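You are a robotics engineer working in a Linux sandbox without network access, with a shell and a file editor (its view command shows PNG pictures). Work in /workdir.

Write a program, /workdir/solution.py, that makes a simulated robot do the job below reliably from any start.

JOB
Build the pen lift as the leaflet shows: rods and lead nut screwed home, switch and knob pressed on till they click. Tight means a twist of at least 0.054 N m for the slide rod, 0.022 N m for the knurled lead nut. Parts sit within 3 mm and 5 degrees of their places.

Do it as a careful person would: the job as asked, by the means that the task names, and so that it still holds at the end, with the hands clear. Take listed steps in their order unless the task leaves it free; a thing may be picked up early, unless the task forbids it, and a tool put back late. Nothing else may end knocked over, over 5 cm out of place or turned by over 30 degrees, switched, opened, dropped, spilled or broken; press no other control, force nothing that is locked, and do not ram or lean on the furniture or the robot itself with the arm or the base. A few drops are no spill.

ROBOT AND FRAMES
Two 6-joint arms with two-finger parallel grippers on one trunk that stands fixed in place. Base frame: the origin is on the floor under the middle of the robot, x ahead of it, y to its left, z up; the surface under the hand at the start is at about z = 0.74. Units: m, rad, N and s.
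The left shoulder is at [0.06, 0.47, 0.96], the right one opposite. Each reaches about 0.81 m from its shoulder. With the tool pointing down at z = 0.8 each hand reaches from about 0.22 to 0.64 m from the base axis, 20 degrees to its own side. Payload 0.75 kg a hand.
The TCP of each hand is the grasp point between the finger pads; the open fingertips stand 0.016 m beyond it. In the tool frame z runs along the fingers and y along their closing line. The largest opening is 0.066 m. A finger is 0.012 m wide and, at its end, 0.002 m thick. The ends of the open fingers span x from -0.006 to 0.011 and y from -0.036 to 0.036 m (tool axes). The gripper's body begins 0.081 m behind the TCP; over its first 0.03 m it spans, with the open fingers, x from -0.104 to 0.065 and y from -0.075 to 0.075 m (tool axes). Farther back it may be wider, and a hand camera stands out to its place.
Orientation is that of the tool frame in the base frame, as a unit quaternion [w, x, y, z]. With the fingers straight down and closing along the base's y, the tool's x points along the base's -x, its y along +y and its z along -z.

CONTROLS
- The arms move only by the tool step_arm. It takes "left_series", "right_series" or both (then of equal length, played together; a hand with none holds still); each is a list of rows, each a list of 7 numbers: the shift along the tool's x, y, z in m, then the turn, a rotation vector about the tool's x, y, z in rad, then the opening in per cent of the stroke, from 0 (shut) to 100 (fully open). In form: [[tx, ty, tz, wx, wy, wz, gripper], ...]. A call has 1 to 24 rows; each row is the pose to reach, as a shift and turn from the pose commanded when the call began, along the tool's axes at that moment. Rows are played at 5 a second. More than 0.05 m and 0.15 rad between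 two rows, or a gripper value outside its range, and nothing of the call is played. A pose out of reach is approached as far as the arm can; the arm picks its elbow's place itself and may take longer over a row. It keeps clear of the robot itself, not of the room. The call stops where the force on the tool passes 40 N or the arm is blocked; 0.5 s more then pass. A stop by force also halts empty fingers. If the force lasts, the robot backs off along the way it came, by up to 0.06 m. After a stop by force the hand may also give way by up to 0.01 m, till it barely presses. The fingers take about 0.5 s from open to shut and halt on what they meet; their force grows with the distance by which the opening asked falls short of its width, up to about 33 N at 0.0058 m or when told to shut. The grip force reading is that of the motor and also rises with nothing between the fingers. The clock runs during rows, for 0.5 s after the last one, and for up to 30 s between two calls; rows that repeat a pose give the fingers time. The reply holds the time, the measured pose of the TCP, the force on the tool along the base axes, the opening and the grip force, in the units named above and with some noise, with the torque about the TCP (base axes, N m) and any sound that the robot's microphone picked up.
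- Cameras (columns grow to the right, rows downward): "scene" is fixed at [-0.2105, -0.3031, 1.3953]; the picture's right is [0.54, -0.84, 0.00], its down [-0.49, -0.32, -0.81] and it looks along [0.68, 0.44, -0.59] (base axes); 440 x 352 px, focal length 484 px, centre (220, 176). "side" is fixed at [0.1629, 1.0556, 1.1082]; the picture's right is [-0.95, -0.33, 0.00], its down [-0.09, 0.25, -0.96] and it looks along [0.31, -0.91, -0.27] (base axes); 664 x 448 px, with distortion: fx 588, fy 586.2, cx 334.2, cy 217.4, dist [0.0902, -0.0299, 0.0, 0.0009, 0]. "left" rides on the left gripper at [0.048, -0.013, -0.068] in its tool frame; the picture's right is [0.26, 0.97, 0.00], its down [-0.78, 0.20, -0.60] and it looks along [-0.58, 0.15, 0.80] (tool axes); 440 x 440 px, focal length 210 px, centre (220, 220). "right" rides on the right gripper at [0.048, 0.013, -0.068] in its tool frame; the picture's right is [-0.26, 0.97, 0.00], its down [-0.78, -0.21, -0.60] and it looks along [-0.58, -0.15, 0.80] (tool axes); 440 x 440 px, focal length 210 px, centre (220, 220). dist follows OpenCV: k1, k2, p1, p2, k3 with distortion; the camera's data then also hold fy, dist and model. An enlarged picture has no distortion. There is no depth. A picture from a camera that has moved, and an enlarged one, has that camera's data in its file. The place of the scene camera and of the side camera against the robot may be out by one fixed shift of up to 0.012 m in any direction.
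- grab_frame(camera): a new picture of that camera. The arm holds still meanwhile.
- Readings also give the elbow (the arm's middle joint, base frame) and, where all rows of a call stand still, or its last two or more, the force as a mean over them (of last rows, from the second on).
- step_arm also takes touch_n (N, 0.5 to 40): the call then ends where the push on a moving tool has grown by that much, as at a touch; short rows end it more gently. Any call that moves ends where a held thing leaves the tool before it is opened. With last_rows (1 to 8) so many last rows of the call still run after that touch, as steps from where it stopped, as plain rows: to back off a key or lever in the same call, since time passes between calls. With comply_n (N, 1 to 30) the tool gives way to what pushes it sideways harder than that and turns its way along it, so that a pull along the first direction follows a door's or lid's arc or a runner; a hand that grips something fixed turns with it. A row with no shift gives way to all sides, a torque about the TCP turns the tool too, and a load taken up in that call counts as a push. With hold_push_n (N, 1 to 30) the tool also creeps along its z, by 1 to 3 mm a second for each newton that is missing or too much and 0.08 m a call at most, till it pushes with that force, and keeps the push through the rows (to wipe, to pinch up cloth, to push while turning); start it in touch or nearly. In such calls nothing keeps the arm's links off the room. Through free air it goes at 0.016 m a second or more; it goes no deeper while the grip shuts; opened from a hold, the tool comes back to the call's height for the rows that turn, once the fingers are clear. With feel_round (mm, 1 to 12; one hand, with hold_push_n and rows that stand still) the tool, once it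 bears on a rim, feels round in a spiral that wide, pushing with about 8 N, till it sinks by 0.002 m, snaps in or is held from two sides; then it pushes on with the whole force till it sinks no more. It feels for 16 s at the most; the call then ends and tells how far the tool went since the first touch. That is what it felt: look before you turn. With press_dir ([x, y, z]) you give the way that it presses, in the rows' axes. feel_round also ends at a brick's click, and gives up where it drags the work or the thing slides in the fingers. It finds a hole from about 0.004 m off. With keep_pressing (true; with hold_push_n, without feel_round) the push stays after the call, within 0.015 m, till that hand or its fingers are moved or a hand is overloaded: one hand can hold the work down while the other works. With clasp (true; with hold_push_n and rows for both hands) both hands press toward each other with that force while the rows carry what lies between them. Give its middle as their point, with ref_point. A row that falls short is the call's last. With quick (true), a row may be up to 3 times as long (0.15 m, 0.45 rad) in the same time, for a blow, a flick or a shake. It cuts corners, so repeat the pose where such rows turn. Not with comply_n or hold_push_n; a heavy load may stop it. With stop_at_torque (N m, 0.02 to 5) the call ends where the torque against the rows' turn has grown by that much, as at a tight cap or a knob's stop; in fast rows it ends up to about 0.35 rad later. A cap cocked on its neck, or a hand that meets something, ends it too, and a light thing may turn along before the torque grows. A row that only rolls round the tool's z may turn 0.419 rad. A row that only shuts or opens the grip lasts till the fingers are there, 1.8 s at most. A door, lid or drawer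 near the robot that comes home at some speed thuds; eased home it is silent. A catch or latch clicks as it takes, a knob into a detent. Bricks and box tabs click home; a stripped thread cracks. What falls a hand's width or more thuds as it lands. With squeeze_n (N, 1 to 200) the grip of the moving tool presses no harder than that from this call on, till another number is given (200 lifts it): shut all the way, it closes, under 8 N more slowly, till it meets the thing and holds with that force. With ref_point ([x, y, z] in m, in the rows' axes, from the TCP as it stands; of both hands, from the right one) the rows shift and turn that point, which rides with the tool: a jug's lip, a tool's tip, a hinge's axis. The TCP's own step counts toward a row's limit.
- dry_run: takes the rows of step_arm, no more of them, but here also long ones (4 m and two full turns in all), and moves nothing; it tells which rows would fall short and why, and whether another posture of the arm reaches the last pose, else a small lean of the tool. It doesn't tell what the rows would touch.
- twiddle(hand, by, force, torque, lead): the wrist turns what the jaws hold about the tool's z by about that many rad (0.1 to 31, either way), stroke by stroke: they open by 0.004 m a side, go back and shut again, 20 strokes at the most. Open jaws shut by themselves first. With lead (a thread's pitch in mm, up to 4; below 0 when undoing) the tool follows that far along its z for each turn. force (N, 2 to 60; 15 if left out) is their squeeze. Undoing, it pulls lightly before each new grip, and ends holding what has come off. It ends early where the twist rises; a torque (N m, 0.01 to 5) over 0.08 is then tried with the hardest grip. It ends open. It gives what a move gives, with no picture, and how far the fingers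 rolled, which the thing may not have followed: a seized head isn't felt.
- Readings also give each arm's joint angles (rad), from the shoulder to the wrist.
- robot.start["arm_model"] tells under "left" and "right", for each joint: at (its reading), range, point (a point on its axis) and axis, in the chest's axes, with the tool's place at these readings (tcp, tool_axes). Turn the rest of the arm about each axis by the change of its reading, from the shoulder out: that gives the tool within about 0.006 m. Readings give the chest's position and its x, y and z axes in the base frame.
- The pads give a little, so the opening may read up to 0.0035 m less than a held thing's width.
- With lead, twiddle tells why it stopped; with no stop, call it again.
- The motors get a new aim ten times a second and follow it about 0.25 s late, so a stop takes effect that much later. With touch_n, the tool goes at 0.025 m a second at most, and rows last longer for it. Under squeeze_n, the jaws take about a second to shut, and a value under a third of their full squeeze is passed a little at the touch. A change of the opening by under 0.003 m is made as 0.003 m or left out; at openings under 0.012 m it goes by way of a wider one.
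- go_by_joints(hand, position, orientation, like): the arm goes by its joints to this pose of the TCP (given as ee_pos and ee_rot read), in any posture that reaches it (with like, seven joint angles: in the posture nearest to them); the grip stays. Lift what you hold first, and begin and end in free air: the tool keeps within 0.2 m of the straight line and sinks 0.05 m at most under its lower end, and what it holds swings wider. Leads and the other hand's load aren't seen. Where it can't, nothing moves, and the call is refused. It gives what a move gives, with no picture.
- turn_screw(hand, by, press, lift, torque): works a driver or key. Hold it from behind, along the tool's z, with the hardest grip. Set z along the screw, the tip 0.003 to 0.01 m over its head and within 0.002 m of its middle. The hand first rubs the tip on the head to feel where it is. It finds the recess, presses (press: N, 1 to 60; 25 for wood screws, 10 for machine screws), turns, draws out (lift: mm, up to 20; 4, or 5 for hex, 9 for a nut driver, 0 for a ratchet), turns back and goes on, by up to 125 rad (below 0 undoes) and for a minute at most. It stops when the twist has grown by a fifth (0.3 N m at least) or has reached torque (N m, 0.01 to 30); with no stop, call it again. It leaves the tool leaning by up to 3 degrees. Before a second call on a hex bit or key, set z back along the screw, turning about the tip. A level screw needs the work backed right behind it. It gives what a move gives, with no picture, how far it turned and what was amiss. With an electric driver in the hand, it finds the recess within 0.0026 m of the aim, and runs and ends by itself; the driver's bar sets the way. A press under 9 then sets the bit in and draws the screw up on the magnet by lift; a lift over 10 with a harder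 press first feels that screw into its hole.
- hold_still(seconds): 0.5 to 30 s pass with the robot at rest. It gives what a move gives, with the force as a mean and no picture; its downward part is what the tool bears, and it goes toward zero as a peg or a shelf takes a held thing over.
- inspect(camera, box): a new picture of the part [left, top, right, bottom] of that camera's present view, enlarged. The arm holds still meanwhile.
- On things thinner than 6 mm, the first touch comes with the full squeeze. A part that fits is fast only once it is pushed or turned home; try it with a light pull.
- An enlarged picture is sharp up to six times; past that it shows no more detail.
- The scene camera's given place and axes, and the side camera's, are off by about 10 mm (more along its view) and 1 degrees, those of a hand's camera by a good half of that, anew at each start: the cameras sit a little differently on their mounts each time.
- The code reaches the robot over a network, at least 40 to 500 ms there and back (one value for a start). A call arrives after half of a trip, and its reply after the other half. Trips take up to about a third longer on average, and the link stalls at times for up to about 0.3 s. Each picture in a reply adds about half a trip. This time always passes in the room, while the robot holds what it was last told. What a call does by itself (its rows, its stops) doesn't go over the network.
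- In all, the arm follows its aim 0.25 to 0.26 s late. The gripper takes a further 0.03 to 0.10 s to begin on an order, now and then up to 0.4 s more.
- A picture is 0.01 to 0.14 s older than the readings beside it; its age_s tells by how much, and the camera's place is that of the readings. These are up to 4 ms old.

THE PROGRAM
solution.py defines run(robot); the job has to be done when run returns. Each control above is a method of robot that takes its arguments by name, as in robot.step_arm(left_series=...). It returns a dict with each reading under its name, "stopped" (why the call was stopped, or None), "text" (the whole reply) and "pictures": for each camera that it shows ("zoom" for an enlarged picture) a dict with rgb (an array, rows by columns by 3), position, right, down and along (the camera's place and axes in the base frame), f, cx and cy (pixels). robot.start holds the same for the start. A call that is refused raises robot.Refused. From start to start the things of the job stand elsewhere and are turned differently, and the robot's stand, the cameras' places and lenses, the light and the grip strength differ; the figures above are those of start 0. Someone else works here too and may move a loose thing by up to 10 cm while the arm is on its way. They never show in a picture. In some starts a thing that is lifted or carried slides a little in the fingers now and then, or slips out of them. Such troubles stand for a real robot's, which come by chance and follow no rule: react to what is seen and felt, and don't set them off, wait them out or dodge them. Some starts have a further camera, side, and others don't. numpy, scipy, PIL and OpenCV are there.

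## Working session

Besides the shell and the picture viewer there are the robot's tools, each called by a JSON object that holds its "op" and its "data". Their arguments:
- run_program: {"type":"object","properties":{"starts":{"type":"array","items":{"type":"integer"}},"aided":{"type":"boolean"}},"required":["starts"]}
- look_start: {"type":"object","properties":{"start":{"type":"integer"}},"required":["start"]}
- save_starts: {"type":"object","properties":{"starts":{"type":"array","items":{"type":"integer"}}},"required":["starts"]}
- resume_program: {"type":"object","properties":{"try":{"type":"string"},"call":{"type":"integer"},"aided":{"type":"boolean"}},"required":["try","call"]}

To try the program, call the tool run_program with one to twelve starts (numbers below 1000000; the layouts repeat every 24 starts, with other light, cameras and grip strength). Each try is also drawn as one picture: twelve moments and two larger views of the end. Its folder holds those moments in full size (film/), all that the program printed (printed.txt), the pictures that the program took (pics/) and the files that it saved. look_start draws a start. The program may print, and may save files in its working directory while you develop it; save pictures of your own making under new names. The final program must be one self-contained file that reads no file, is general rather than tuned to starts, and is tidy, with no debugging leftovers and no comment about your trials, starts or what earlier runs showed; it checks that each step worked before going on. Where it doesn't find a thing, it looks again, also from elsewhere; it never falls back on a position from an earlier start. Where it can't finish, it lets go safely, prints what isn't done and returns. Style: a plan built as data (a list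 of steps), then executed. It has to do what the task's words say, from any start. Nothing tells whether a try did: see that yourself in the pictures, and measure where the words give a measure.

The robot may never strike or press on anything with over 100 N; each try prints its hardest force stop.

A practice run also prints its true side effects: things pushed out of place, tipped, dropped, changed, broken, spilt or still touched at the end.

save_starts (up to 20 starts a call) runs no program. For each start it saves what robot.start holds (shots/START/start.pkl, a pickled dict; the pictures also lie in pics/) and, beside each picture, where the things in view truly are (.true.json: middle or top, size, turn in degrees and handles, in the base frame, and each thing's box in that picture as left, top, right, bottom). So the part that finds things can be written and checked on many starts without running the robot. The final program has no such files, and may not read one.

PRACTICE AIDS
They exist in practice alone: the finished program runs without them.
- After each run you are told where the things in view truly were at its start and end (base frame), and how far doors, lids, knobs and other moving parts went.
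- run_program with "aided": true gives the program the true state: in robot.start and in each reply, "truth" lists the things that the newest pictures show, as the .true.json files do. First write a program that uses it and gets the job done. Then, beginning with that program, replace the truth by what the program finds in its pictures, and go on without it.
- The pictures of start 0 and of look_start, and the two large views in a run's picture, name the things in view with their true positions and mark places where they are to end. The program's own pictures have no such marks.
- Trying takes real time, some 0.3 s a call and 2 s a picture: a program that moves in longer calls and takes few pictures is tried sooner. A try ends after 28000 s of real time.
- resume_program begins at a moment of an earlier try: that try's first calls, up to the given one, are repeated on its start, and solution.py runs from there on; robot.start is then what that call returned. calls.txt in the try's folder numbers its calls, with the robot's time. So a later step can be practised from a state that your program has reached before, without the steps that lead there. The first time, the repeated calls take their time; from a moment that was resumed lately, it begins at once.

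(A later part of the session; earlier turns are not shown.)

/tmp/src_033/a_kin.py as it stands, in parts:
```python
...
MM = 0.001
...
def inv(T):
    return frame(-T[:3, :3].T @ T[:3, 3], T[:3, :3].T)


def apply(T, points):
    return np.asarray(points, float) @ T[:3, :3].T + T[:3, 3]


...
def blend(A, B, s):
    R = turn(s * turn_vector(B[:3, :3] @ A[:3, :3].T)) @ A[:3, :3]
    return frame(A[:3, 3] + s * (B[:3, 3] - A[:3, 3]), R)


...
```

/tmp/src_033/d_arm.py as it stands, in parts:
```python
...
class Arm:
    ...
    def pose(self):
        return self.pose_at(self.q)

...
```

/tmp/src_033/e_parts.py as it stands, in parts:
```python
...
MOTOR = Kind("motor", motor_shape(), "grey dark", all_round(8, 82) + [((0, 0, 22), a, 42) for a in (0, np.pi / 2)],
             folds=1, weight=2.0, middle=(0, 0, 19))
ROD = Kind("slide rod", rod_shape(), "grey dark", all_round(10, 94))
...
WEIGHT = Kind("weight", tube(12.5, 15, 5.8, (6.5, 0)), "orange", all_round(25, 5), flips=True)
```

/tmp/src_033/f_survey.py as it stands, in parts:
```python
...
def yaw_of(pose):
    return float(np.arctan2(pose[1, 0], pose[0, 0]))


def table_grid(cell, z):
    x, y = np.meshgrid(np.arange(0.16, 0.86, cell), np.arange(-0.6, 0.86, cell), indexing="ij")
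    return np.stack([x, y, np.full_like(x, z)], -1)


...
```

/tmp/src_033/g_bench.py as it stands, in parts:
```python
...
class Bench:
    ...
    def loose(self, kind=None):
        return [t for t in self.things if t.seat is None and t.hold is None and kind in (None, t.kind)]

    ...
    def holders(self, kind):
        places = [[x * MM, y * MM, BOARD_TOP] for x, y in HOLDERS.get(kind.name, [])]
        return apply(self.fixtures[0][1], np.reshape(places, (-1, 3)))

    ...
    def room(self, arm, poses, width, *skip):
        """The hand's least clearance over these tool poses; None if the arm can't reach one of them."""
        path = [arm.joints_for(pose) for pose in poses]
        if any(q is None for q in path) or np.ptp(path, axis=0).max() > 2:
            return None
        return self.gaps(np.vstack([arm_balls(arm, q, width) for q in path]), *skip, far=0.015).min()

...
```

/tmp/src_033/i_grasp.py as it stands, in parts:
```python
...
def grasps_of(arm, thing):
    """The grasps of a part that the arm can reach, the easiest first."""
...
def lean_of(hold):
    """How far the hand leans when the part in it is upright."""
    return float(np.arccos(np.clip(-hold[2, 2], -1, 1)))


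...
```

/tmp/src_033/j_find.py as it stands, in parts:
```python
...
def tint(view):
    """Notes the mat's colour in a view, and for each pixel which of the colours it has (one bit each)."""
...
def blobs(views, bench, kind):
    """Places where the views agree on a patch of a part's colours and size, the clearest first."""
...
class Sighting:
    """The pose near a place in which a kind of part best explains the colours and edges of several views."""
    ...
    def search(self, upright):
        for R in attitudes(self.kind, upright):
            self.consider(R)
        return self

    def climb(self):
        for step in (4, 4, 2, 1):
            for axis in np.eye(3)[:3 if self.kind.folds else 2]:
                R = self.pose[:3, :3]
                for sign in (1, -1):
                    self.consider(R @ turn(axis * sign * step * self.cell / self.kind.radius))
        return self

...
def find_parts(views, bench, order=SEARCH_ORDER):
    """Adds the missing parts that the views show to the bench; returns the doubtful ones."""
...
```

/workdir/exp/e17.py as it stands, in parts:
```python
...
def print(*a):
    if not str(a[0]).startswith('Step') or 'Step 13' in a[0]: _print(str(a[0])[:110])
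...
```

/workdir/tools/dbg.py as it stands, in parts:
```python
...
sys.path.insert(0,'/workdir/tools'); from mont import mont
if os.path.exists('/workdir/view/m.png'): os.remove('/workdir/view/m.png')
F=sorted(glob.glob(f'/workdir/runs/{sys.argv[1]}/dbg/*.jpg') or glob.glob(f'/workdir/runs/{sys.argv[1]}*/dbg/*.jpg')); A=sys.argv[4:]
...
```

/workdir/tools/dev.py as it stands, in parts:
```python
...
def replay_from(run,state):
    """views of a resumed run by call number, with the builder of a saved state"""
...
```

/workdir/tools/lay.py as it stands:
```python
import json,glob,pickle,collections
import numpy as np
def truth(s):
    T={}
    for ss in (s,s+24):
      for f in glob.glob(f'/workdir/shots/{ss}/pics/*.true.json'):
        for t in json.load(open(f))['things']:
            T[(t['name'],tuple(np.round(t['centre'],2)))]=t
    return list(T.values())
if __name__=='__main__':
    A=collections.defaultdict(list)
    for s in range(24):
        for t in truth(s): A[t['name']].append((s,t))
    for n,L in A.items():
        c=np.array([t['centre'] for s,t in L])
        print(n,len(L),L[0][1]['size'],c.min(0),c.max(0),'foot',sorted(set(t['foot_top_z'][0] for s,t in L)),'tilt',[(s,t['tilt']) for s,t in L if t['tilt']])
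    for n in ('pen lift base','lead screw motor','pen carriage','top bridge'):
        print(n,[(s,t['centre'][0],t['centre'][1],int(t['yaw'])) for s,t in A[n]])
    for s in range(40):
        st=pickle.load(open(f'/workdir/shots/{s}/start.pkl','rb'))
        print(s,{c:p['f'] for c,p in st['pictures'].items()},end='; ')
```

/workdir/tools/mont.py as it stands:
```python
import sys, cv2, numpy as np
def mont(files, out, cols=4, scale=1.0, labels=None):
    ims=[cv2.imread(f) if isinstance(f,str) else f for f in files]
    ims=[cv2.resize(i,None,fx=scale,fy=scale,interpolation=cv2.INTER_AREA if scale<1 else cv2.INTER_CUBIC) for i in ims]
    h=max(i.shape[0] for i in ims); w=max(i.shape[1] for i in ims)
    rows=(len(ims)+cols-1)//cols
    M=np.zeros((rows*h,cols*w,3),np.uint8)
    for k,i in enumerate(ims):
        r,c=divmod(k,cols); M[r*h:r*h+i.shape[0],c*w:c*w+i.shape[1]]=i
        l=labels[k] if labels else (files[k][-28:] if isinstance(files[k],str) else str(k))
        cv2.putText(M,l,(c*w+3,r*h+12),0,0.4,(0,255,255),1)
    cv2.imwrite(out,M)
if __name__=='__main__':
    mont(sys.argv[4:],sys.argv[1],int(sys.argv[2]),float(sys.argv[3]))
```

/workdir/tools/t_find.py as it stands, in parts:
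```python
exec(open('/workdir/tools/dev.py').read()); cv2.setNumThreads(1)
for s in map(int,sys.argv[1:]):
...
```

```bash
cd /workdir && cat src/b_fit.py
```

```text
# ---------------------------------------------------------------- pictures and model fitting

class View:
    """A picture with its lens, the camera's pose and the pixels that the fingers leave free."""

    def __init__(self, picture, pose, free=None):
        self.rgb = np.ascontiguousarray(picture["rgb"])
        self.f = float(picture["f"])
        self.centre = np.array([picture["cx"], picture["cy"]]) - 0.5
        self.size = np.array(self.rgb.shape[1::-1])
        self.pose = pose
        self.free = np.ones(self.rgb.shape[:2], bool) if free is None else free

    @property
    @lru_cache(maxsize=6)
    def smooth(self):
        return cv2.GaussianBlur(self.rgb.astype(np.float32), (0, 0), 0.7)

    def seen_from(self, pose):
        """The same picture, with the camera's pose given in another frame."""
        other = object.__new__(View)
        other.__dict__.update(self.__dict__, pose=pose)
        return other

    def towards(self, point, cell, half):
        """The view cut out round a point and turned to face it, with pixels as wide as `cell` there."""
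        eye = self.pose[:3, 3]
        lens = {"f": norm(point - eye) / cell, "cx": half + 0.5, "cy": half + 0.5}
        pose = frame(eye, swing(self.pose[:3, 2], point - eye) @ self.pose[:3, :3])
        pixels = np.indices((2 * half + 1,) * 2).T
        uv = self.project(eye + np.dstack([(pixels - half) / lens["f"], np.ones(pixels.shape[:2])]) @ pose[:3, :3].T)
        shrink = cell * self.f / self.depth(point)
        image = self.rgb if shrink < 1.5 else cv2.GaussianBlur(self.rgb, (0, 0), shrink / 3)
        return View({"rgb": self.sample(uv, image), **lens}, pose, self.shows(uv, 1))

    def project(self, points):
        c = apply(inv(self.pose), points)
        return c[..., :2] / np.maximum(c[..., 2:], 1e-3) * self.f + self.centre

    def depth(self, point):
        return (point - self.pose[:3, 3]) @ self.pose[:3, 2]

    def ray(self, uv):
        xy = (np.asarray(uv, float) - self.centre) / self.f
        return np.concatenate([xy, np.ones_like(xy[..., :1])], -1) @ self.pose[:3, :3].T

    def on_level(self, uv, z):
        d = self.ray(uv)
        return self.pose[:3, 3] + d * (z - self.pose[2, 3]) / np.minimum(d[..., 2:], -1e-3)

    def shows(self, uv, border=3):
        inside = np.all((uv > border) & (uv < self.size - 1 - border), axis=-1)
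        ij = np.clip(np.round(uv), 0, self.size - 1).astype(int)
        return inside & self.free[ij[..., 1], ij[..., 0]]

    def sample(self, uv, image=None):
        grid = uv.reshape(len(uv), -1, 2).astype(np.float32)
        image = self.smooth if image is None else image
        values = cv2.remap(image, grid, None, cv2.INTER_LINEAR, borderMode=cv2.BORDER_REPLICATE)
        return values.reshape(*uv.shape[:-1], -1)

    def edges_across(self, uv, normals, reach):
        """Offsets and strengths (0 to 1) of the colour edges along each normal."""
        steps = np.arange(-reach - 2, reach + 3.0)
        line = uv[:, None] + steps[:, None] * normals[:, None]
        sideways = np.array([-2.0, 0.0, 2.0])[:, None] * (normals[:, ::-1] * [1, -1])[:, None]
        colour = self.sample(line[:, :, None] + sideways[:, None]).mean(2)
        g = np.linalg.norm(colour[:, 2:] - colour[:, :-2], axis=2) / 2
        a, b, c = g[:, :-2], g[:, 1:-1], g[:, 2:]
        peak = (b > a) & (b >= c) & self.shows(line[:, 2:-2], 1)
        offsets = steps[2:-2] + np.where(peak, (a - c) / np.minimum(2 * (a - 2 * b + c), -1e-6), 0)
        floor = 3.0 + 0.03 * colour[:, 2:-2].mean(2)
        return offsets, peak * b ** 2 / (b ** 2 + floor ** 2)


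class Shape:
    """The edges of a part and the solids that hide them; built in mm, kept in m."""

    def __init__(self, step=2.0, bore=0.0):
        self.step, self.bore = step, bore * MM
        self.points, self.tangents = np.zeros((0, 3)), np.zeros((0, 3))
        self.flank = np.zeros(0)
        self.drums, self.blocks = np.zeros((0, 5)), np.zeros((0, 6))

    def _add(self, points, tangents, flank=0.0):
        self.points = np.vstack([self.points, points * MM])
        self.tangents = np.vstack([self.tangents, np.broadcast_to(tangents, points.shape)])
        self.flank = np.r_[self.flank, np.full(len(points), flank * MM)]
        return self

    def line(self, a, b, flank=0.0):
        a, b = np.array(a, float), np.array(b, float)
        n = max(1, int(norm(b - a) / self.step + 0.3719))
        return self._add(a + ((np.arange(n) + 0.5) / n)[:, None] * (b - a), unit(b - a), flank)

    def ring(self, r, z, at=(0, 0), least=20):
        a = np.linspace(0, 2 * np.pi, max(least, int(2 * np.pi * r / self.step)), endpoint=False)
        return self._add(np.c_[at[0] + r * np.cos(a), at[1] + r * np.sin(a), z + 0 * a],
                         np.c_[-np.sin(a), np.cos(a), 0 * a])

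    def drum(self, r, z0, z1, at=(0, 0), rims=(0, 1)):
        self.drums = np.vstack([self.drums, np.array([*at, r, z0, z1]) * MM])
        for i in rims:
            self.ring(r, (z0, z1)[i], at)
        return self.line([*at, z0], [*at, z1], r).line([*at, z0], [*at, z1], -r)

    def oblong(self, x0, x1, y0, y1, z, corner=0.0):
        for y in (y0, y1):
            self.line([x0 + corner, y, z], [x1 - corner, y, z])
        for x in (x0, x1):
            self.line([x, y0 + corner, z], [x, y1 - corner, z])
        return self

    def solid(self, x0, x1, y0, y1, z0, z1):
        self.blocks = np.vstack([self.blocks, np.array([x0, y0, z0, x1, y1, z1]) * MM])
        return self

    def block(self, x0, x1, y0, y1, z0, z1, corner=0.0):
        self.oblong(x0, x1, y0, y1, z0, corner).oblong(x0, x1, y0, y1, z1, corner)
        return self.solid(x0, x1, y0, y1, z0, z1)

    def near(self, point, radius):
        """The same solids, with only the edges near a point."""
        other, keep = Shape(), np.linalg.norm(self.points - point, axis=1) < radius
        other.points, other.tangents, other.flank = self.points[keep], self.tangents[keep], self.flank[keep]
        other.drums, other.blocks = self.drums, self.blocks
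        return other

    def join(self, other, offset):
        """Adds another shape, shifted by `offset`."""
        x, y, z = offset
        self.points, self.tangents = np.vstack([self.points, other.points + offset]), np.vstack([self.tangents, other.tangents])
        self.flank = np.r_[self.flank, other.flank]
        self.drums = np.vstack([self.drums, other.drums + [x, y, 0, z, z]])
        self.blocks = np.vstack([self.blocks, other.blocks + [x, y, z, x, y, z]])

    def outline_from(self, eye):
        """Edge points as seen from `eye`: those on a drum's axis move out to its flanks."""
        d = eye[:2] - self.points[:, :2]
        distance = np.maximum(np.linalg.norm(d, axis=1), 1e-6)
        u = d / distance[:, None]
        r = np.abs(self.flank)
        c = np.minimum(r / distance, 1.0)
        points = self.points.copy()
        points[:, :2] += (r * c)[:, None] * u + (self.flank * np.sqrt(1 - c * c))[:, None] * u[:, ::-1] * [-1, 1]
        return points, c < 0.9

    def first_hit(self, eye, points, grow=0.0):
        """The share of the way from `eye` to each point at which it meets a solid; infinite where it doesn't."""
        d = points - eye
        d = np.where(np.abs(d) < 1e-9, 1e-9, d).T

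        def through(x, y, r):
            o = eye[:2] - (x, y)
            a, b = d[0] ** 2 + d[1] ** 2, o @ d[:2]
            root = np.sqrt(np.maximum(b * b - a * (o @ o - r * r), 0))
            return (-b - root) / a, (-b + root) / a

        first, spans = np.full(len(points), np.inf), []
        for block in self.blocks:
            t0, t1 = (block[:3] - grow - eye)[:, None] / d, (block[3:] + grow - eye)[:, None] / d
            spans.append((np.minimum(t0, t1).max(0), np.maximum(t0, t1).min(0)))
        for x, y, r, z0, z1 in self.drums:
            near, far = through(x, y, r + grow)
            t0, t1 = (z0 - grow - eye[2]) / d[2], (z1 + grow - eye[2]) / d[2]
            spans.append((np.maximum(near, np.minimum(t0, t1)), np.minimum(far, np.maximum(t0, t1))))
        into, out = through(0, 0, self.bore - grow) if self.bore else (0, 0)
        for near, far in spans:
            near = np.where((into < near) & (near < out), out, near)
            first = np.where((near < far) & (near < first) & (far > 0), near, first)
        return first

    def hides(self, eye, points, grow=-0.15 * MM):
        """Which points lie behind or inside the solids, as seen from `eye`."""
        return self.first_hit(eye, points, grow) < 1

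    @cached_property
    def bounds(self):
        x, y, r, z0, z1 = self.drums.T
        boxes = np.vstack([self.blocks, np.c_[x - r, y - r, z0, x + r, y + r, z1]])
        return np.array([boxes[:, :3].min(0), boxes[:, 3:].max(0)])

    def distance(self, points):
        """Signed distance of each point from the solids."""
        p = points[:, None]
        beyond = [np.maximum(self.blocks[:, :3] - p, p - self.blocks[:, 3:]),
                  np.stack([np.linalg.norm(p[..., :2] - self.drums[:, :2], axis=2) - self.drums[:, 2],
                            np.maximum(self.drums[:, 3] - p[..., 2], p[..., 2] - self.drums[:, 4])], -1)]
        return np.hstack([np.linalg.norm(np.maximum(b, 0), axis=2) + np.minimum(b.max(2), 0) for b in beyond]).min(1)

    @cached_property
    def skins(self):
        """Points spread over the surface of each solid."""
        skins = [box_skin(block[:3], block[3:], 7 * MM) for block in self.blocks]
        for x, y, r, z0, z1 in self.drums:
            skins.append(np.array([[x, y, z] + r * heading(a) for z in np.linspace(z0, z1, 2 + int((z1 - z0) / 0.012))
                                   for a in np.linspace(0, 2 * np.pi, 4 * int(1 + r / 0.004), endpoint=False)]))
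        return skins

    @cached_property
    def skin(self):
        return np.vstack(self.skins)


def box_skin(low, high, step):
    grid = np.stack(np.meshgrid(*[np.linspace(a, b, 2 + int((b - a) / step)) for a, b in zip(low, high)]), -1)
    return grid[np.any((grid == low) | (grid == high), axis=-1)]


def visible_edges(view, shape, pose, screens=()):
    """Indices, places, pixels and picture normals of the edge points that the view shows."""
    eye = view.pose[:3, 3]
    local, keep = shape.outline_from(apply(inv(pose), eye))
    points = apply(pose, local)
    uv = view.project(points)
    index = np.flatnonzero(keep & (view.depth(points) > 0.01) & view.shows(uv))
    index = index[~shape.hides(apply(inv(pose), eye), local[index])]
    for other, at in screens:
        index = index[~other.hides(apply(inv(at), eye), apply(inv(at), points[index]), 0.7 * MM)]
    points, uv = points[index], uv[index]
    along = unit(view.project(points + 1e-4 * shape.tangents[index] @ pose[:3, :3].T) - uv)
    return index, points, uv, along[:, ::-1] * [1, -1]


def edge_rows(view, points, normals, pivot):
    """How each point moves along its picture normal when the part shifts, or turns about `pivot`."""
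    c = apply(inv(view.pose), points)
    g = np.c_[normals, -np.sum(normals * c[:, :2], 1) / c[:, 2]] * (view.f / c[:, 2:])
    g = g @ view.pose[:3, :3].T
    return np.c_[g, np.cross(points - pivot, g)]


def nudged(pose, x, pivot):
    R = turn(x[3:])
    return frame(pivot + x[:3] + R @ (pose[:3, 3] - pivot), R @ pose[:3, :3])


def spread(shift, tilt, yaw=None, height=None):
    """A pose's uncertainty, from mm and degrees."""
    return np.r_[np.array([shift, shift, shift if height is None else height]) * MM,
                 np.radians([tilt, tilt, tilt if yaw is None else yaw])]


class Fit:
    """Pulls a shape's edges onto the edges in some views, from a guess with a known spread."""

    def __init__(self, views, shape, guess, doubt, start=None, reach=2 * MM, screens=(), pivot=None):
        pose = guess if start is None else start
        local = shape.points.mean(0) if pivot is None else pivot
        prior = np.diag(1 / doubt ** 2)
        self.pose, self.support, self.count, self.information = pose, 0.0, 0, np.zeros((6, 6))
        self.pivot, self.surprise = apply(pose, local), 0.0
        finest = min(max(v.depth(apply(pose, local)), 0.03) / v.f for v in views)
        levels = max(2, int(np.ceil(np.log2(max(reach / finest, 1.0)))) + 2)
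        for level in range(levels):
            centre = apply(pose, local)
            off = np.r_[centre - apply(guess, local), turn_vector(pose[:3, :3] @ guess[:3, :3].T)]
            looks = [self._look(v, shape, pose, centre, reach / 2 ** level, screens) for v in views]
            looks = [look for look in looks if look]
            if not looks:
                self.support = 0.0
                return
            x = np.zeros(6)
            for _ in range(4):
                H, g, weights = np.zeros((6, 6)), np.zeros(6), []
                for rows, offsets, strengths, sigma in looks:
                    w = strengths * np.exp(-0.5 * ((offsets - (rows @ x)[:, None]) / sigma) ** 2)
                    best = np.arange(len(w)), w.argmax(1)
                    weighted = rows.T * w[best] / sigma ** 2
                    H += weighted @ rows
                    g += weighted @ offsets[best]
                    weights.append(w[best])
                x = np.linalg.solve(H + prior, g - prior @ off)
            pose = nudged(pose, x, centre)
        weights = np.concatenate(weights)
        self.pose, self.pivot, self.information = pose, apply(pose, local), H
        self.surprise = np.sum((self.pivot - apply(guess, local)) ** 2) / doubt[:3].max() ** 2
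        self.support, self.count = float(weights.mean()), len(weights)

    def weight(self, error):
        """What the fit tells of the pose, if the camera's own pose is out by this spread."""
        return self.information @ np.linalg.inv(4 * np.eye(6) + np.diag(error ** 2) @ self.information)

    @staticmethod
    def _look(view, shape, pose, centre, reach, screens):
        _, points, uv, normals = visible_edges(view, shape, pose, screens)
        if len(points) < 5:
            return None
        sigma = float(np.clip(reach * view.f / np.median(view.depth(points)), 1.0, 16.0))
        return (edge_rows(view, points, normals, centre), *view.edges_across(uv, normals, int(2 * sigma) + 2), sigma)


class EdgeMap:
    """Edge strength by direction in a shrunken picture, for sliding outlines over it."""
    BINS = 8

    def __init__(self, view, scale, pad):
        self.view, self.scale, self.pad = view, min(scale, 1.0), int(pad * min(scale, 1.0)) + 1
        image = cv2.resize(view.smooth, None, fx=self.scale, fy=self.scale, interpolation=cv2.INTER_AREA)
        gx, gy = cv2.Sobel(image, -1, 1, 0) / 8, cv2.Sobel(image, -1, 0, 1) / 8
        xx, xy, yy = (cv2.transform(p, np.ones((1, 3))) for p in (gx * gx, gx * gy, gy * gy))
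        total = xx + yy + 1e-6
        free = cv2.resize(view.free.astype(np.uint8), total.shape[::-1], interpolation=cv2.INTER_NEAREST)
        strength = total / (total + (4 + 0.04 * image[..., 1]) ** 2)
        self.maps = []
        for a in np.arange(self.BINS) * np.pi / self.BINS:
            c, s = float(np.cos(a)), float(np.sin(a))
            share = (c * c * xx + 2 * c * s * xy + s * s * yy) / total
            layer = np.where(free, strength * share * share * share, np.float32(0.15))
            layer = 0.5 * (layer + cv2.dilate(layer, np.ones((3, 3), np.uint8)))
            self.maps.append(np.pad(layer, self.pad + 1))

    def scores(self, uv, normals, most=150):
        """How well these edge points are borne out, for each shift within the pad."""
        side = 2 * self.pad + 1
        pick = np.linspace(0, len(uv) - 1, min(most, len(uv))).astype(int)
        bins = np.round(np.arctan2(normals[pick, 1], normals[pick, 0]) / np.pi * self.BINS).astype(int) % self.BINS
        total = np.zeros((side, side), np.float32)
        for (u, v), b in zip((((uv[pick] + 0.5) * self.scale).astype(int) + 1).tolist(), bins.tolist()):
            total += self.maps[b][v:v + side, u:u + side]
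        return total / max(len(pick), 10)

    def slide(self, shape, pose, screens=()):
        """The best score of the shape's outline within the pad, and the pose shifted there."""
        view = self.view
        _, points, uv, normals = visible_edges(view, shape, pose, screens)
        if len(uv) < 10:
            return 0.0, pose
        _, best, _, where = cv2.minMaxLoc(self.scores(uv, normals))
        middle, eye = points.mean(0), view.pose[:3, 3]
        aim = view.ray(view.project(middle) + (np.array(where) - self.pad) / self.scale)
        return best, shifted(pose, eye + unit(aim) * norm(middle - eye) - middle)


def best_fit(views, shape, guesses, doubt, pad=8 * MM, screens=(), pivot=None, keep=3, cell=0.7 * MM):
    """Slide each guessed pose over the first view, refine the likeliest ones and return the best fit."""
    view = views[0]
    pixel = max(view.depth(apply(guesses[0], shape.points.mean(0) if pivot is None else pivot)), 0.05) / view.f
    edges = EdgeMap(view, pixel / cell, pad / pixel)
    starts = sorted(((*edges.slide(shape, guess, screens), guess) for guess in guesses), key=lambda s: -s[0])
    fits = [Fit(views, shape, guess, doubt, start, 2 * cell, screens, pivot)
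            for _, start, guess in starts[:keep] + [(0, guesses[0], guesses[0])]]
    return max(fits, key=lambda fit: (fit.support - min(0.01 * fit.surprise, 0.1)) * min(fit.count, 30))


def joint_fit(views, shape, pose, screens=()):
    """The pose that views with slightly wrong camera places agree on, and the evidence for it."""
    for reach in (1.5 * MM, 0.8 * MM, 0.8 * MM):
        fits = [Fit([view], shape, pose, spread(1.5, 3 * reach / MM), reach=reach, screens=screens) for view in views]
        pivot = apply(pose, shape.points.mean(0))
        weights = [fit.support * fit.weight(spread(1, 0.5)) for fit in fits]
        pull = sum(weight @ np.r_[fit.pivot - pivot, turn_vector(fit.pose[:3, :3] @ pose[:3, :3].T)]
                   for weight, fit in zip(weights, fits))
        pose = nudged(pose, np.linalg.solve(sum(weights) + np.diag(spread(5, 10) ** -2), pull), pivot)
    return pose, sum(fit.count * (fit.support - 0.25) for fit in fits)
```

```bash
cd /workdir && grep -H -E "was stopped" runs/0[23]*/printed.txt | sed 's/runs.//;s/.printed.txt:Trying again//' | cut -c1-150 | sort | uniq -c | awk '{$1=$1};1' | head -30; for r in $(grep -l -E "stopped: .*(slip|left the|leav|no longer)" runs/03*/printed.txt); do d=$(dirname $r); echo $d; grep -n -B3 -A4 -m1 -E "\*\* step_arm.*stopped" $d/log.txt | grep -v Traceback | cut -c1-130; done
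```

```text
1 026_start52: the left arm was stopped: stopped in row 7 (left hand): the held thing left the tool; the commanded pose is now the measured one.
1 028_start74: the left arm was stopped: stopped in row 4 (left hand): the force on the tool passed its limit at 40 N (the readings are from after the s
1 028_start77: the left arm was stopped: stopped in row 9 (left hand): the held thing left the tool; the commanded pose is now the measured one.
2 028_start84: the right arm was stopped: stopped in row 3 (right hand): the force on the tool passed its limit at 50 N (the readings are from after the
1 028_start84: the right arm was stopped: stopped in row 3 (right hand): the force on the tool passed its limit at 53 N (the readings are from after the
1 030_start100: the left arm was stopped: stopped in row 9 (left hand): the held thing left the tool; the commanded pose is now the measured one.
1 031_start106: the left arm was stopped: stopped in row 6 (left hand): the held thing left the tool; the commanded pose is now the measured one.
1 031_start98: the left arm was stopped: stopped in row 3 (left hand): the force on the tool passed its limit at 40 N (the readings are from after the s
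1 031_start98: the left arm was stopped: stopped in row 4 (left hand): the force on the tool passed its limit at 40 N (the readings are from after the s
1 032_start110: the right arm was stopped: stopped in row 9 (right hand): the held thing left the tool; the commanded pose is now the measured one.
1 032_start116: the left arm was stopped: stopped in row 5 (left hand): the held thing left the tool; the commanded pose is now the measured one.
6 032_start117: the left arm was stopped: stopped in row 3 (left hand): the force on the tool passed its limit at 40 N (the readings are from after the
3 032_start117: the left arm was stopped: stopped in row 4 (left hand): the force on the tool passed its limit at 40 N (the readings are from after the
runs/030_start100
125-376 708s == pick carriage left cost 0.42 lean 10.00 tilt 0.00
126-379 715s hover carriage sup 0.86 n 238 [ 0.2 -0.3 -0.4] [-0.1 -0.3 -0.1]
127-382 720s gripped [ 0.2 -0.2 -0.6] 29.00 20.90
128:383 723s    ** step_arm {'stopped': 'stopped in row 9 (left hand): the held thing left the tool; the commanded pose is now the
130-403 750s found carriage 1.26;
131-408 762s found carriage 1.25;
132-408 762s == pick carriage left cost 0.42 lean 10.00 tilt 0.00
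runs/031_start106
114-377 675s == pick carriage left cost 0.42 lean 10.00 tilt 0.00
115-380 682s hover carriage sup 0.86 n 261 [-0.9 -0.1  0.6] [-0.2 -0.3 -0. ]
116-383 687s gripped [ 0.7  0.2 -0.4] 29.20 23.10
117:384 689s    ** step_arm {'stopped': 'stopped in row 6 (left hand): the held thing left the tool; the commanded pose is now the
119-401 711s found carriage 1.21;
120-406 721s found carriage 1.25;
121-406 721s == pick carriage left cost 0.42 lean 10.00 tilt 0.00
runs/032_start110
180-490 1015s gripped [ 1.1 -0.3 -1.1] 20.40 33.10
181-492 1018s held lead nut sup 0.52 n 146 [-1.7 -0.2  0.4] [ 0.4  0.7 -0. ]
182-492 1018s put down 3.69 [310.  -10.  739.8]
183:493 1022s    ** step_arm {'stopped': 'stopped in row 9 (right hand): the held thing left the tool; the commanded pose is now t
185-517 1058s found lead nut 1.03;
186-524 1075s found lead nut 1.03;
187-524 1075s == pick lead nut right cost 0.01 lean 0.00 tilt 0.00
runs/032_start116
115-378 743s hover carriage sup 0.84 n 261 [ 0.1 -0.2  0.6] [-0.2  0.3 -0.1]
116-381 748s gripped [ 0.4 -0.2 -0.4] 29.00 28.80
117-383 751s held carriage sup 0.81 n 209 [ 0.2  0.  -0.3] [ 0.2  0.2 -0.3]
118:384 754s    ** step_arm {'stopped': 'stopped in row 5 (left hand): the held thing left the tool; the commanded pose is now the
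120-400 776s found carriage 1.23;
121-404 787s found carriage 1.23;
122-404 787s == pick carriage left cost 0.39 lean 10.00 tilt 0.00
```

```bash
cd /workdir && cat > /tmp/m.py <<'E'
exec(open('/workdir/tools/dev.py').read())
B,V=replay_from('033_start119','033_start119/state_0'); b=B.bench
b.things=[t for t in b.things if t.kind is not MOTOR]
W=[tint(v) for i,v in V.items() if 153<=i<=209]
P=blobs(W,b,MOTOR); print(P)
g=table_grid(b.CELL,b.level)
cv2.imwrite('/workdir/view/m.png',cv2.resize(np.uint8(np.clip(BEST*1500,0,255))[::-1,::-1],None,fx=3,fy=3))
print(b.fixtures[0][1][:3,3], b.holders(ROD))
for p in P+[np.array([x,y,b.level]) for x in (.49,.52,.55) for y in (.37,.40,.43)]:
    s=Sighting(W,b,MOTOR,p)
    if s.views:
        s.search(False).climb(); print(p,len(s.views),'%.2f'%s.score,apply(s.pose,MOTOR.middle)/MM,s.pose[:3,2])
E
python3 /tmp/m.py
```

```text
[array([0.74, 0.7 , 0.74]), array([0.77, 0.06, 0.74]), array([0.73, 0.07, 0.74]), array([0.71, 0.06, 0.74])]
[0.43 0.52 0.74] [[0.51 0.45 0.75]
 [0.51 0.52 0.75]]
[0.74 0.7  0.74] 2 0.41 [713.63 680.2  761.35] [ 0.81  0.57 -0.14]
[0.77 0.06 0.74] 3 0.41 [748.63  79.73 758.8 ] [0.15 0.99 0.  ]
[0.73 0.07 0.74] 4 0.49 [716.85  69.93 762.87] [ 0.98 -0.15 -0.1 ]
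[0.71 0.06 0.74] 4 0.55 [716.51  79.73 762.64] [-0.13  0.97  0.18]
[0.49 0.37 0.74] 3 0.50 [511.37 391.37 783.76] [-0.03  0.98 -0.2 ]
[0.49 0.4  0.74] 2 0.76 [511.37 414.8  771.16] [-0.98 -0.17 -0.02]
[0.49 0.43 0.74] 3 0.76 [511.37 415.2  761.91] [-0.97 -0.21  0.08]
[0.52 0.37 0.74] 3 0.36 [515.07 391.37 775.12] [-0.02  1.   -0.  ]
[0.52 0.4  0.74] 2 0.93 [520.   419.73 762.69] [-0.98 -0.17  0.  ]
[0.52 0.43 0.74] 2 0.94 [520.   415.2  771.47] [-0.99 -0.17 -0.02]
[0.55 0.37 0.74] 3 0.27 [528.63 389.73 772.94] [-0.98 -0.09  0.16]
[0.55 0.4  0.74] 3 0.54 [528.63 416.44 761.23] [-0.98 -0.19 -0.08]
[0.55 0.43 0.74] 3 0.70 [528.63 418.49 768.55] [-0.98 -0.17 -0.04]
```

View /workdir/view/m.png

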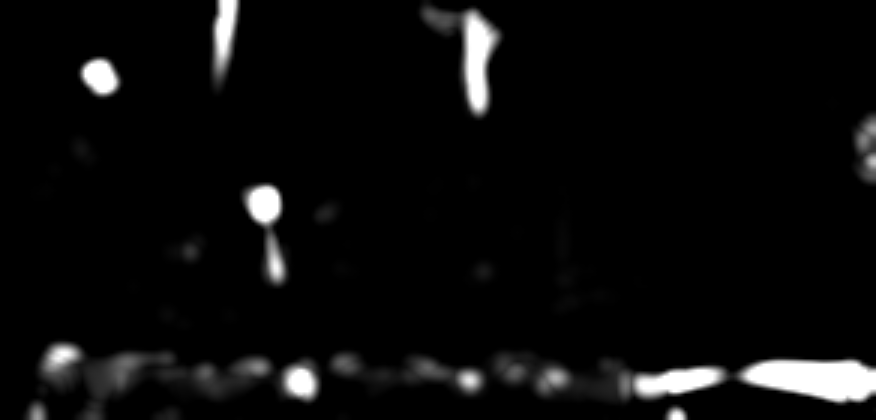

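```bash
cd /workdir && cat src/c_hand.py; cat > /tmp/w.py <<'E'
exec(open('/workdir/tools/dev.py').read())
B,V=replay_from('033_start111','033_start111/state_16'); b=B.bench
b.things=[t for t in b.things if t.kind is not WEIGHT]
W=[tint(v) for i,v in V.items() if 880<=i<=910]
find_parts(W,b); t=b.loose(WEIGHT)[0]; print('on base',apply(inv(b.base.pose),t.middle)/MM, 'base',b.base.pose[:3,3],np.degrees(yaw_of(b.base.pose)))
pickle.dump(t.pose,open('/tmp/w.pkl','wb'))
PITCHES=np.radians([0] + [side * lean for lean in (10, 20, 30, 37, 43, 47, 51, 56,62,68) for side in (1, -1)])
R=[]
for arm in B.arms:
    for g in grasps_of(arm,t):
        way = [blend(g.pose, g.hover, s) for s in (0, 0.25, 0.6, 1)]
        r=[b.room(arm,[p],g.width+.006) for p in way]
        if None in r: continue
        R.append((r[0],arm.hand,round(np.degrees(lean_of(g.hold))),(inv(b.base.pose)@g.pose)[:3,2],np.array(r)/MM))
for r in sorted(R,key=lambda r:-r[0])[:14]: print(*r[1:])
E
python3 /tmp/w.py
```

```text
# ---------------------------------------------------------------- the gripper's shape

STROKE = 66 * MM
PADS = np.array([3.3, 0.0, 15.3]) * MM
# Sections of a finger in mm: z, least and greatest x, inner and outer y beyond half the opening.
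FINGER = np.array([[15.3, -1.6, 8.3, 0.0, 2.0], [-20, -14.3, 15.4, 3.5, 15.5], [-38, -21, 23, 5.3, 23],
                   [-49, -25, 29, 6.7, 25], [-64, -24, 27, 8, 25], [-81, -18, 21, 8, 26]])


def finger_corners(width, side, sections=FINGER):
    corners = [[[x, side * (y + width / 2 / MM), z] for x, y in ((x0, y0), (x1, y0), (x1, y1), (x0, y1))]
               for z, x0, x1, y0, y1 in sections]
    return np.array(corners) * MM


@lru_cache
def hand_cloud(width_mm):
    """Balls (x, y, z, radius) that cover the hand, with a margin that grows away from the fingertips."""
    points = []
    for z in (15.3, 11, 6, 0, -7, -14, -22, -30, -39, -49, -60, -71):
        x0, x1, y0, y1 = (np.interp(-z, -FINGER[:, 0], column) for column in FINGER.T[1:])
        ring = box_skin([x0, y0 + width_mm / 2], [x1, y1 + width_mm / 2], 4 + (15.3 - z) / 12)
        points += [np.c_[ring * [1, side], np.full(len(ring), z)] for side in (-1, 1)]
    for low, high in (([-22, -75, -110], [25, 75, -77]), ([-84, -22, -110], [66, 22, -82]),
                      ([-106, -22, -135], [-50, 22, -96]), ([44, -25, -92], [68, 25, -68])):
        points.append(box_skin(low, high, 13))
    points = np.vstack(points)
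    margin = 0.05 * np.linalg.norm(points - [3.3, 0, 15.3], axis=1) * np.clip((15.3 - points[:, 2]) / 60, 0, 1)
    return np.vstack([np.c_[points, margin], [[0, 0, z, 52] for z in (-130, -165, -200)]]) * MM


def finger_outline(width):
    """The edges of the fingers that the hand's own camera sees against the room."""
    shape = Shape(1.0)
    for side in (-1, 1):
        y = width / 2 / MM - 0.07
        inner, outer = np.array([-1.59, side * y, 15.34]), np.array([8.25, side * (y + 2.03), 15.34])
        shape.line(inner, [8.25, side * y, 15.34])
        shape.line(inner, inner + 55 * np.array([-0.359, side * 0.101, -1]))
        shape.line(outer, outer + 36 * np.array([0.199, side * 0.443, -1]))
    return shape


def free_of_fingers(view, width):
    """The pixels not covered by the fingers; the view's pose is given in the tool frame."""
    covered = np.zeros(view.rgb.shape[:2], np.uint8)
    for side in (-1, 1):
        uv = np.clip(view.project(finger_corners(width, side)), -3e4, 3e4)
        for pair in zip(uv, uv[1:]):
            cv2.fillConvexPoly(covered, cv2.convexHull(np.vstack(pair).round().astype(np.int32)), 1)
    grow = 2 * int(1.5 + view.f / 250) + 1
    return cv2.dilate(covered, np.ones((grow, grow), np.uint8)) == 0


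def uncover(view, points):
    """Frees the pixels of a held part's upper end, which stands between the fingers in plain sight."""
    points = points[(points[:, 2] < 0) & (points[:, 2] > -0.03)]
    if len(points):
        hull = cv2.convexHull(view.project(points).round().astype(np.int32))
        free = cv2.fillConvexPoly(view.free.astype(np.uint8), hull, 1)
        view.free = cv2.polylines(free, [hull], True, 1, int(view.f / 20)) > 0
    return view


def fit_camera_mount(picture, nominal, width):
    """Where the camera truly sits in the tool frame, judged from the fingers in its picture."""
    view, shape = View(picture, nominal), finger_outline(width)
    edges = EdgeMap(view, 0.5, 50)
    guesses = [edges.slide(shape, frame(nominal[:3, :3] @ [x, y, z]))
               for x in (-0.008, 0, 0.008) for y in (-0.008, 0, 0.008) for z in np.arange(-7, 8) * 0.003]
    guesses.sort(key=lambda guess: -guess[0])
    fits = [Fit([view], shape, np.eye(4), spread(10, 1), start, 3 * MM, pivot=nominal[:3, 3])
            for _, start in guesses[:4]]
    best = max(fits, key=lambda fit: fit.support * fit.count)
    return inv(best.pose) @ nominal, best.support
on base [-28.27 -28.57  21.5 ] base [0.47 0.21 0.74] -83.88015518261709
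left 43 [ 0.1   0.68 -0.73] [-0.22 -0.15 -3.04 -6.47]
left 43 [ 0.1   0.68 -0.73] [-1.38 -3.32 -6.37 -6.72]
left 56 [-0.1   0.82 -0.56] [-1.57 -1.57 -6.26 -7.56]
left 47 [-0.09  0.73 -0.68] [-2.68 -2.68 -4.99 -7.5 ]
left 51 [-0.09  0.77 -0.63] [-3.25 -3.25 -7.51 -7.83]
left 51 [-0.09  0.77 -0.63] [-3.78 -1.56 -3.94 -6.28]
left 47 [-0.09  0.73 -0.68] [-4.39 -5.36 -8.35 -7.68]
left 62 [-0.53  0.71 -0.47] [-4.44 -5.88 -7.91 -8.94]
left 62 [-0.69  0.55 -0.47] [-4.44 -5.88 -7.91 -8.94]
left 62 [-0.1   0.88 -0.47] [-4.44 -1.18 -3.32 -6.75]
left 51 [-0.29  0.72 -0.63] [-4.55 -6.53 -8.13 -7.69]
left 56 [-0.31  0.77 -0.56] [-4.88 -5.95 -6.26 -8.31]
left 62 [-0.33  0.82 -0.47] [-5.12 -5.12 -5.75 -7.58]
left 37 [ 0.09  0.6  -0.8 ] [-5.44 -6.21 -8.58 -6.99]
```

```bash
cd /workdir && cat tools/ed.py; cat src/a_kin.py | sed -n 1,100p; grep -n "pinches" src/*.py | cut -c1-80
```

```text
def sub(p,*pairs):
    p=p if '/' in p else '/workdir/src/'+p; s=open(p).read()
    for a,b in zip(pairs[::2],pairs[1::2]):
        if isinstance(a,tuple): i=s.index(a[0]); j=s.index(a[1],i) if a[1] else len(s); s=s[:i]+b+s[j:]
        else:
            assert a in s,(p,a); s=s.replace(a,b)
    open(p,'w').write(s)
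import time  #D
from contextlib import contextmanager
from functools import cached_property, lru_cache
from itertools import product

import cv2
import numpy as np
from scipy import ndimage
from scipy.spatial.transform import Rotation

EX, EY, EZ = np.eye(3)
MM = 0.001
TABLE = 0.74


# ---------------------------------------------------------------- geometry

def unit(v):
    return v / np.maximum(np.linalg.norm(v, axis=-1, keepdims=True), 1e-12)


def norm(v):
    return float(np.linalg.norm(v))


def wrap(a, period=2 * np.pi):
    return (a + period / 2) % period - period / 2


def turn(w):
    """Rotation matrix of a rotation vector."""
    return cv2.Rodrigues(np.asarray(w, float))[0]


def turn_vector(R):
    return Rotation.from_matrix(R).as_rotvec()


def nearest_rotation(M):
    return Rotation.from_matrix(M).as_matrix()


def frame(p=(0, 0, 0), R=None):
    T = np.eye(4)
    T[:3, 3] = p
    if R is not None:
        T[:3, :3] = R
    return T


def inv(T):
    return frame(-T[:3, :3].T @ T[:3, 3], T[:3, :3].T)


def apply(T, points):
    return np.asarray(points, float) @ T[:3, :3].T + T[:3, 3]


def shifted(T, d):
    return frame(T[:3, 3] + d, T[:3, :3])


def angle_between(a, b):
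    return float(np.arctan2(norm(np.cross(a, b)), np.dot(a, b)))


def swing(a, b):
    """The smallest rotation that takes direction a to direction b."""
    axis = np.cross(a, b)
    if norm(axis) < 1e-9:
        axis = np.cross(a, EX if abs(a[0]) < 0.9 else EY)
    return turn(unit(axis) * angle_between(a, b))


def blend(A, B, s):
    R = turn(s * turn_vector(B[:3, :3] @ A[:3, :3].T)) @ A[:3, :3]
    return frame(A[:3, 3] + s * (B[:3, 3] - A[:3, 3]), R)


def heading(a):
    return np.array([np.cos(a), np.sin(a), 0.0])


def tool_axes(azimuth, pitch=0.0):
    """Fingers down and the camera on the side `azimuth`; pitch > 0 lifts the camera over the fingers."""
    return turn(EZ * azimuth) @ np.diag([1.0, -1.0, -1.0]) @ turn(EY * pitch)


# ---------------------------------------------------------------- arm kinematics

class Kinematics:
    """A six-joint arm with a spherical wrist, measured from the robot's own arm model."""
    JOINTS = [0, 1, 3, 4, 5, 6]

    def __init__(self, start, hand):
        model = start["arm_model"][hand]
        at = np.array(model["at"])[self.JOINTS]
        points = np.array(model["point"])[self.JOINTS]
        axes = np.array(model["axis"])[self.JOINTS]
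        self.low, self.high = np.array(model["range"])[self.JOINTS].T
src/e_parts.py:118:    def __init__(self, name, shape, colours, pinches, folds=0
src/e_parts.py:121:        self.pinches = [(np.array(point) * MM, heading(a), wi
src/i_grasp.py:113:            found += [grasp for pinch in thing.kind.pinches f
src/m_build.py:417:                thing.hold = thing.hold @ frame(EZ * (apply(i
```

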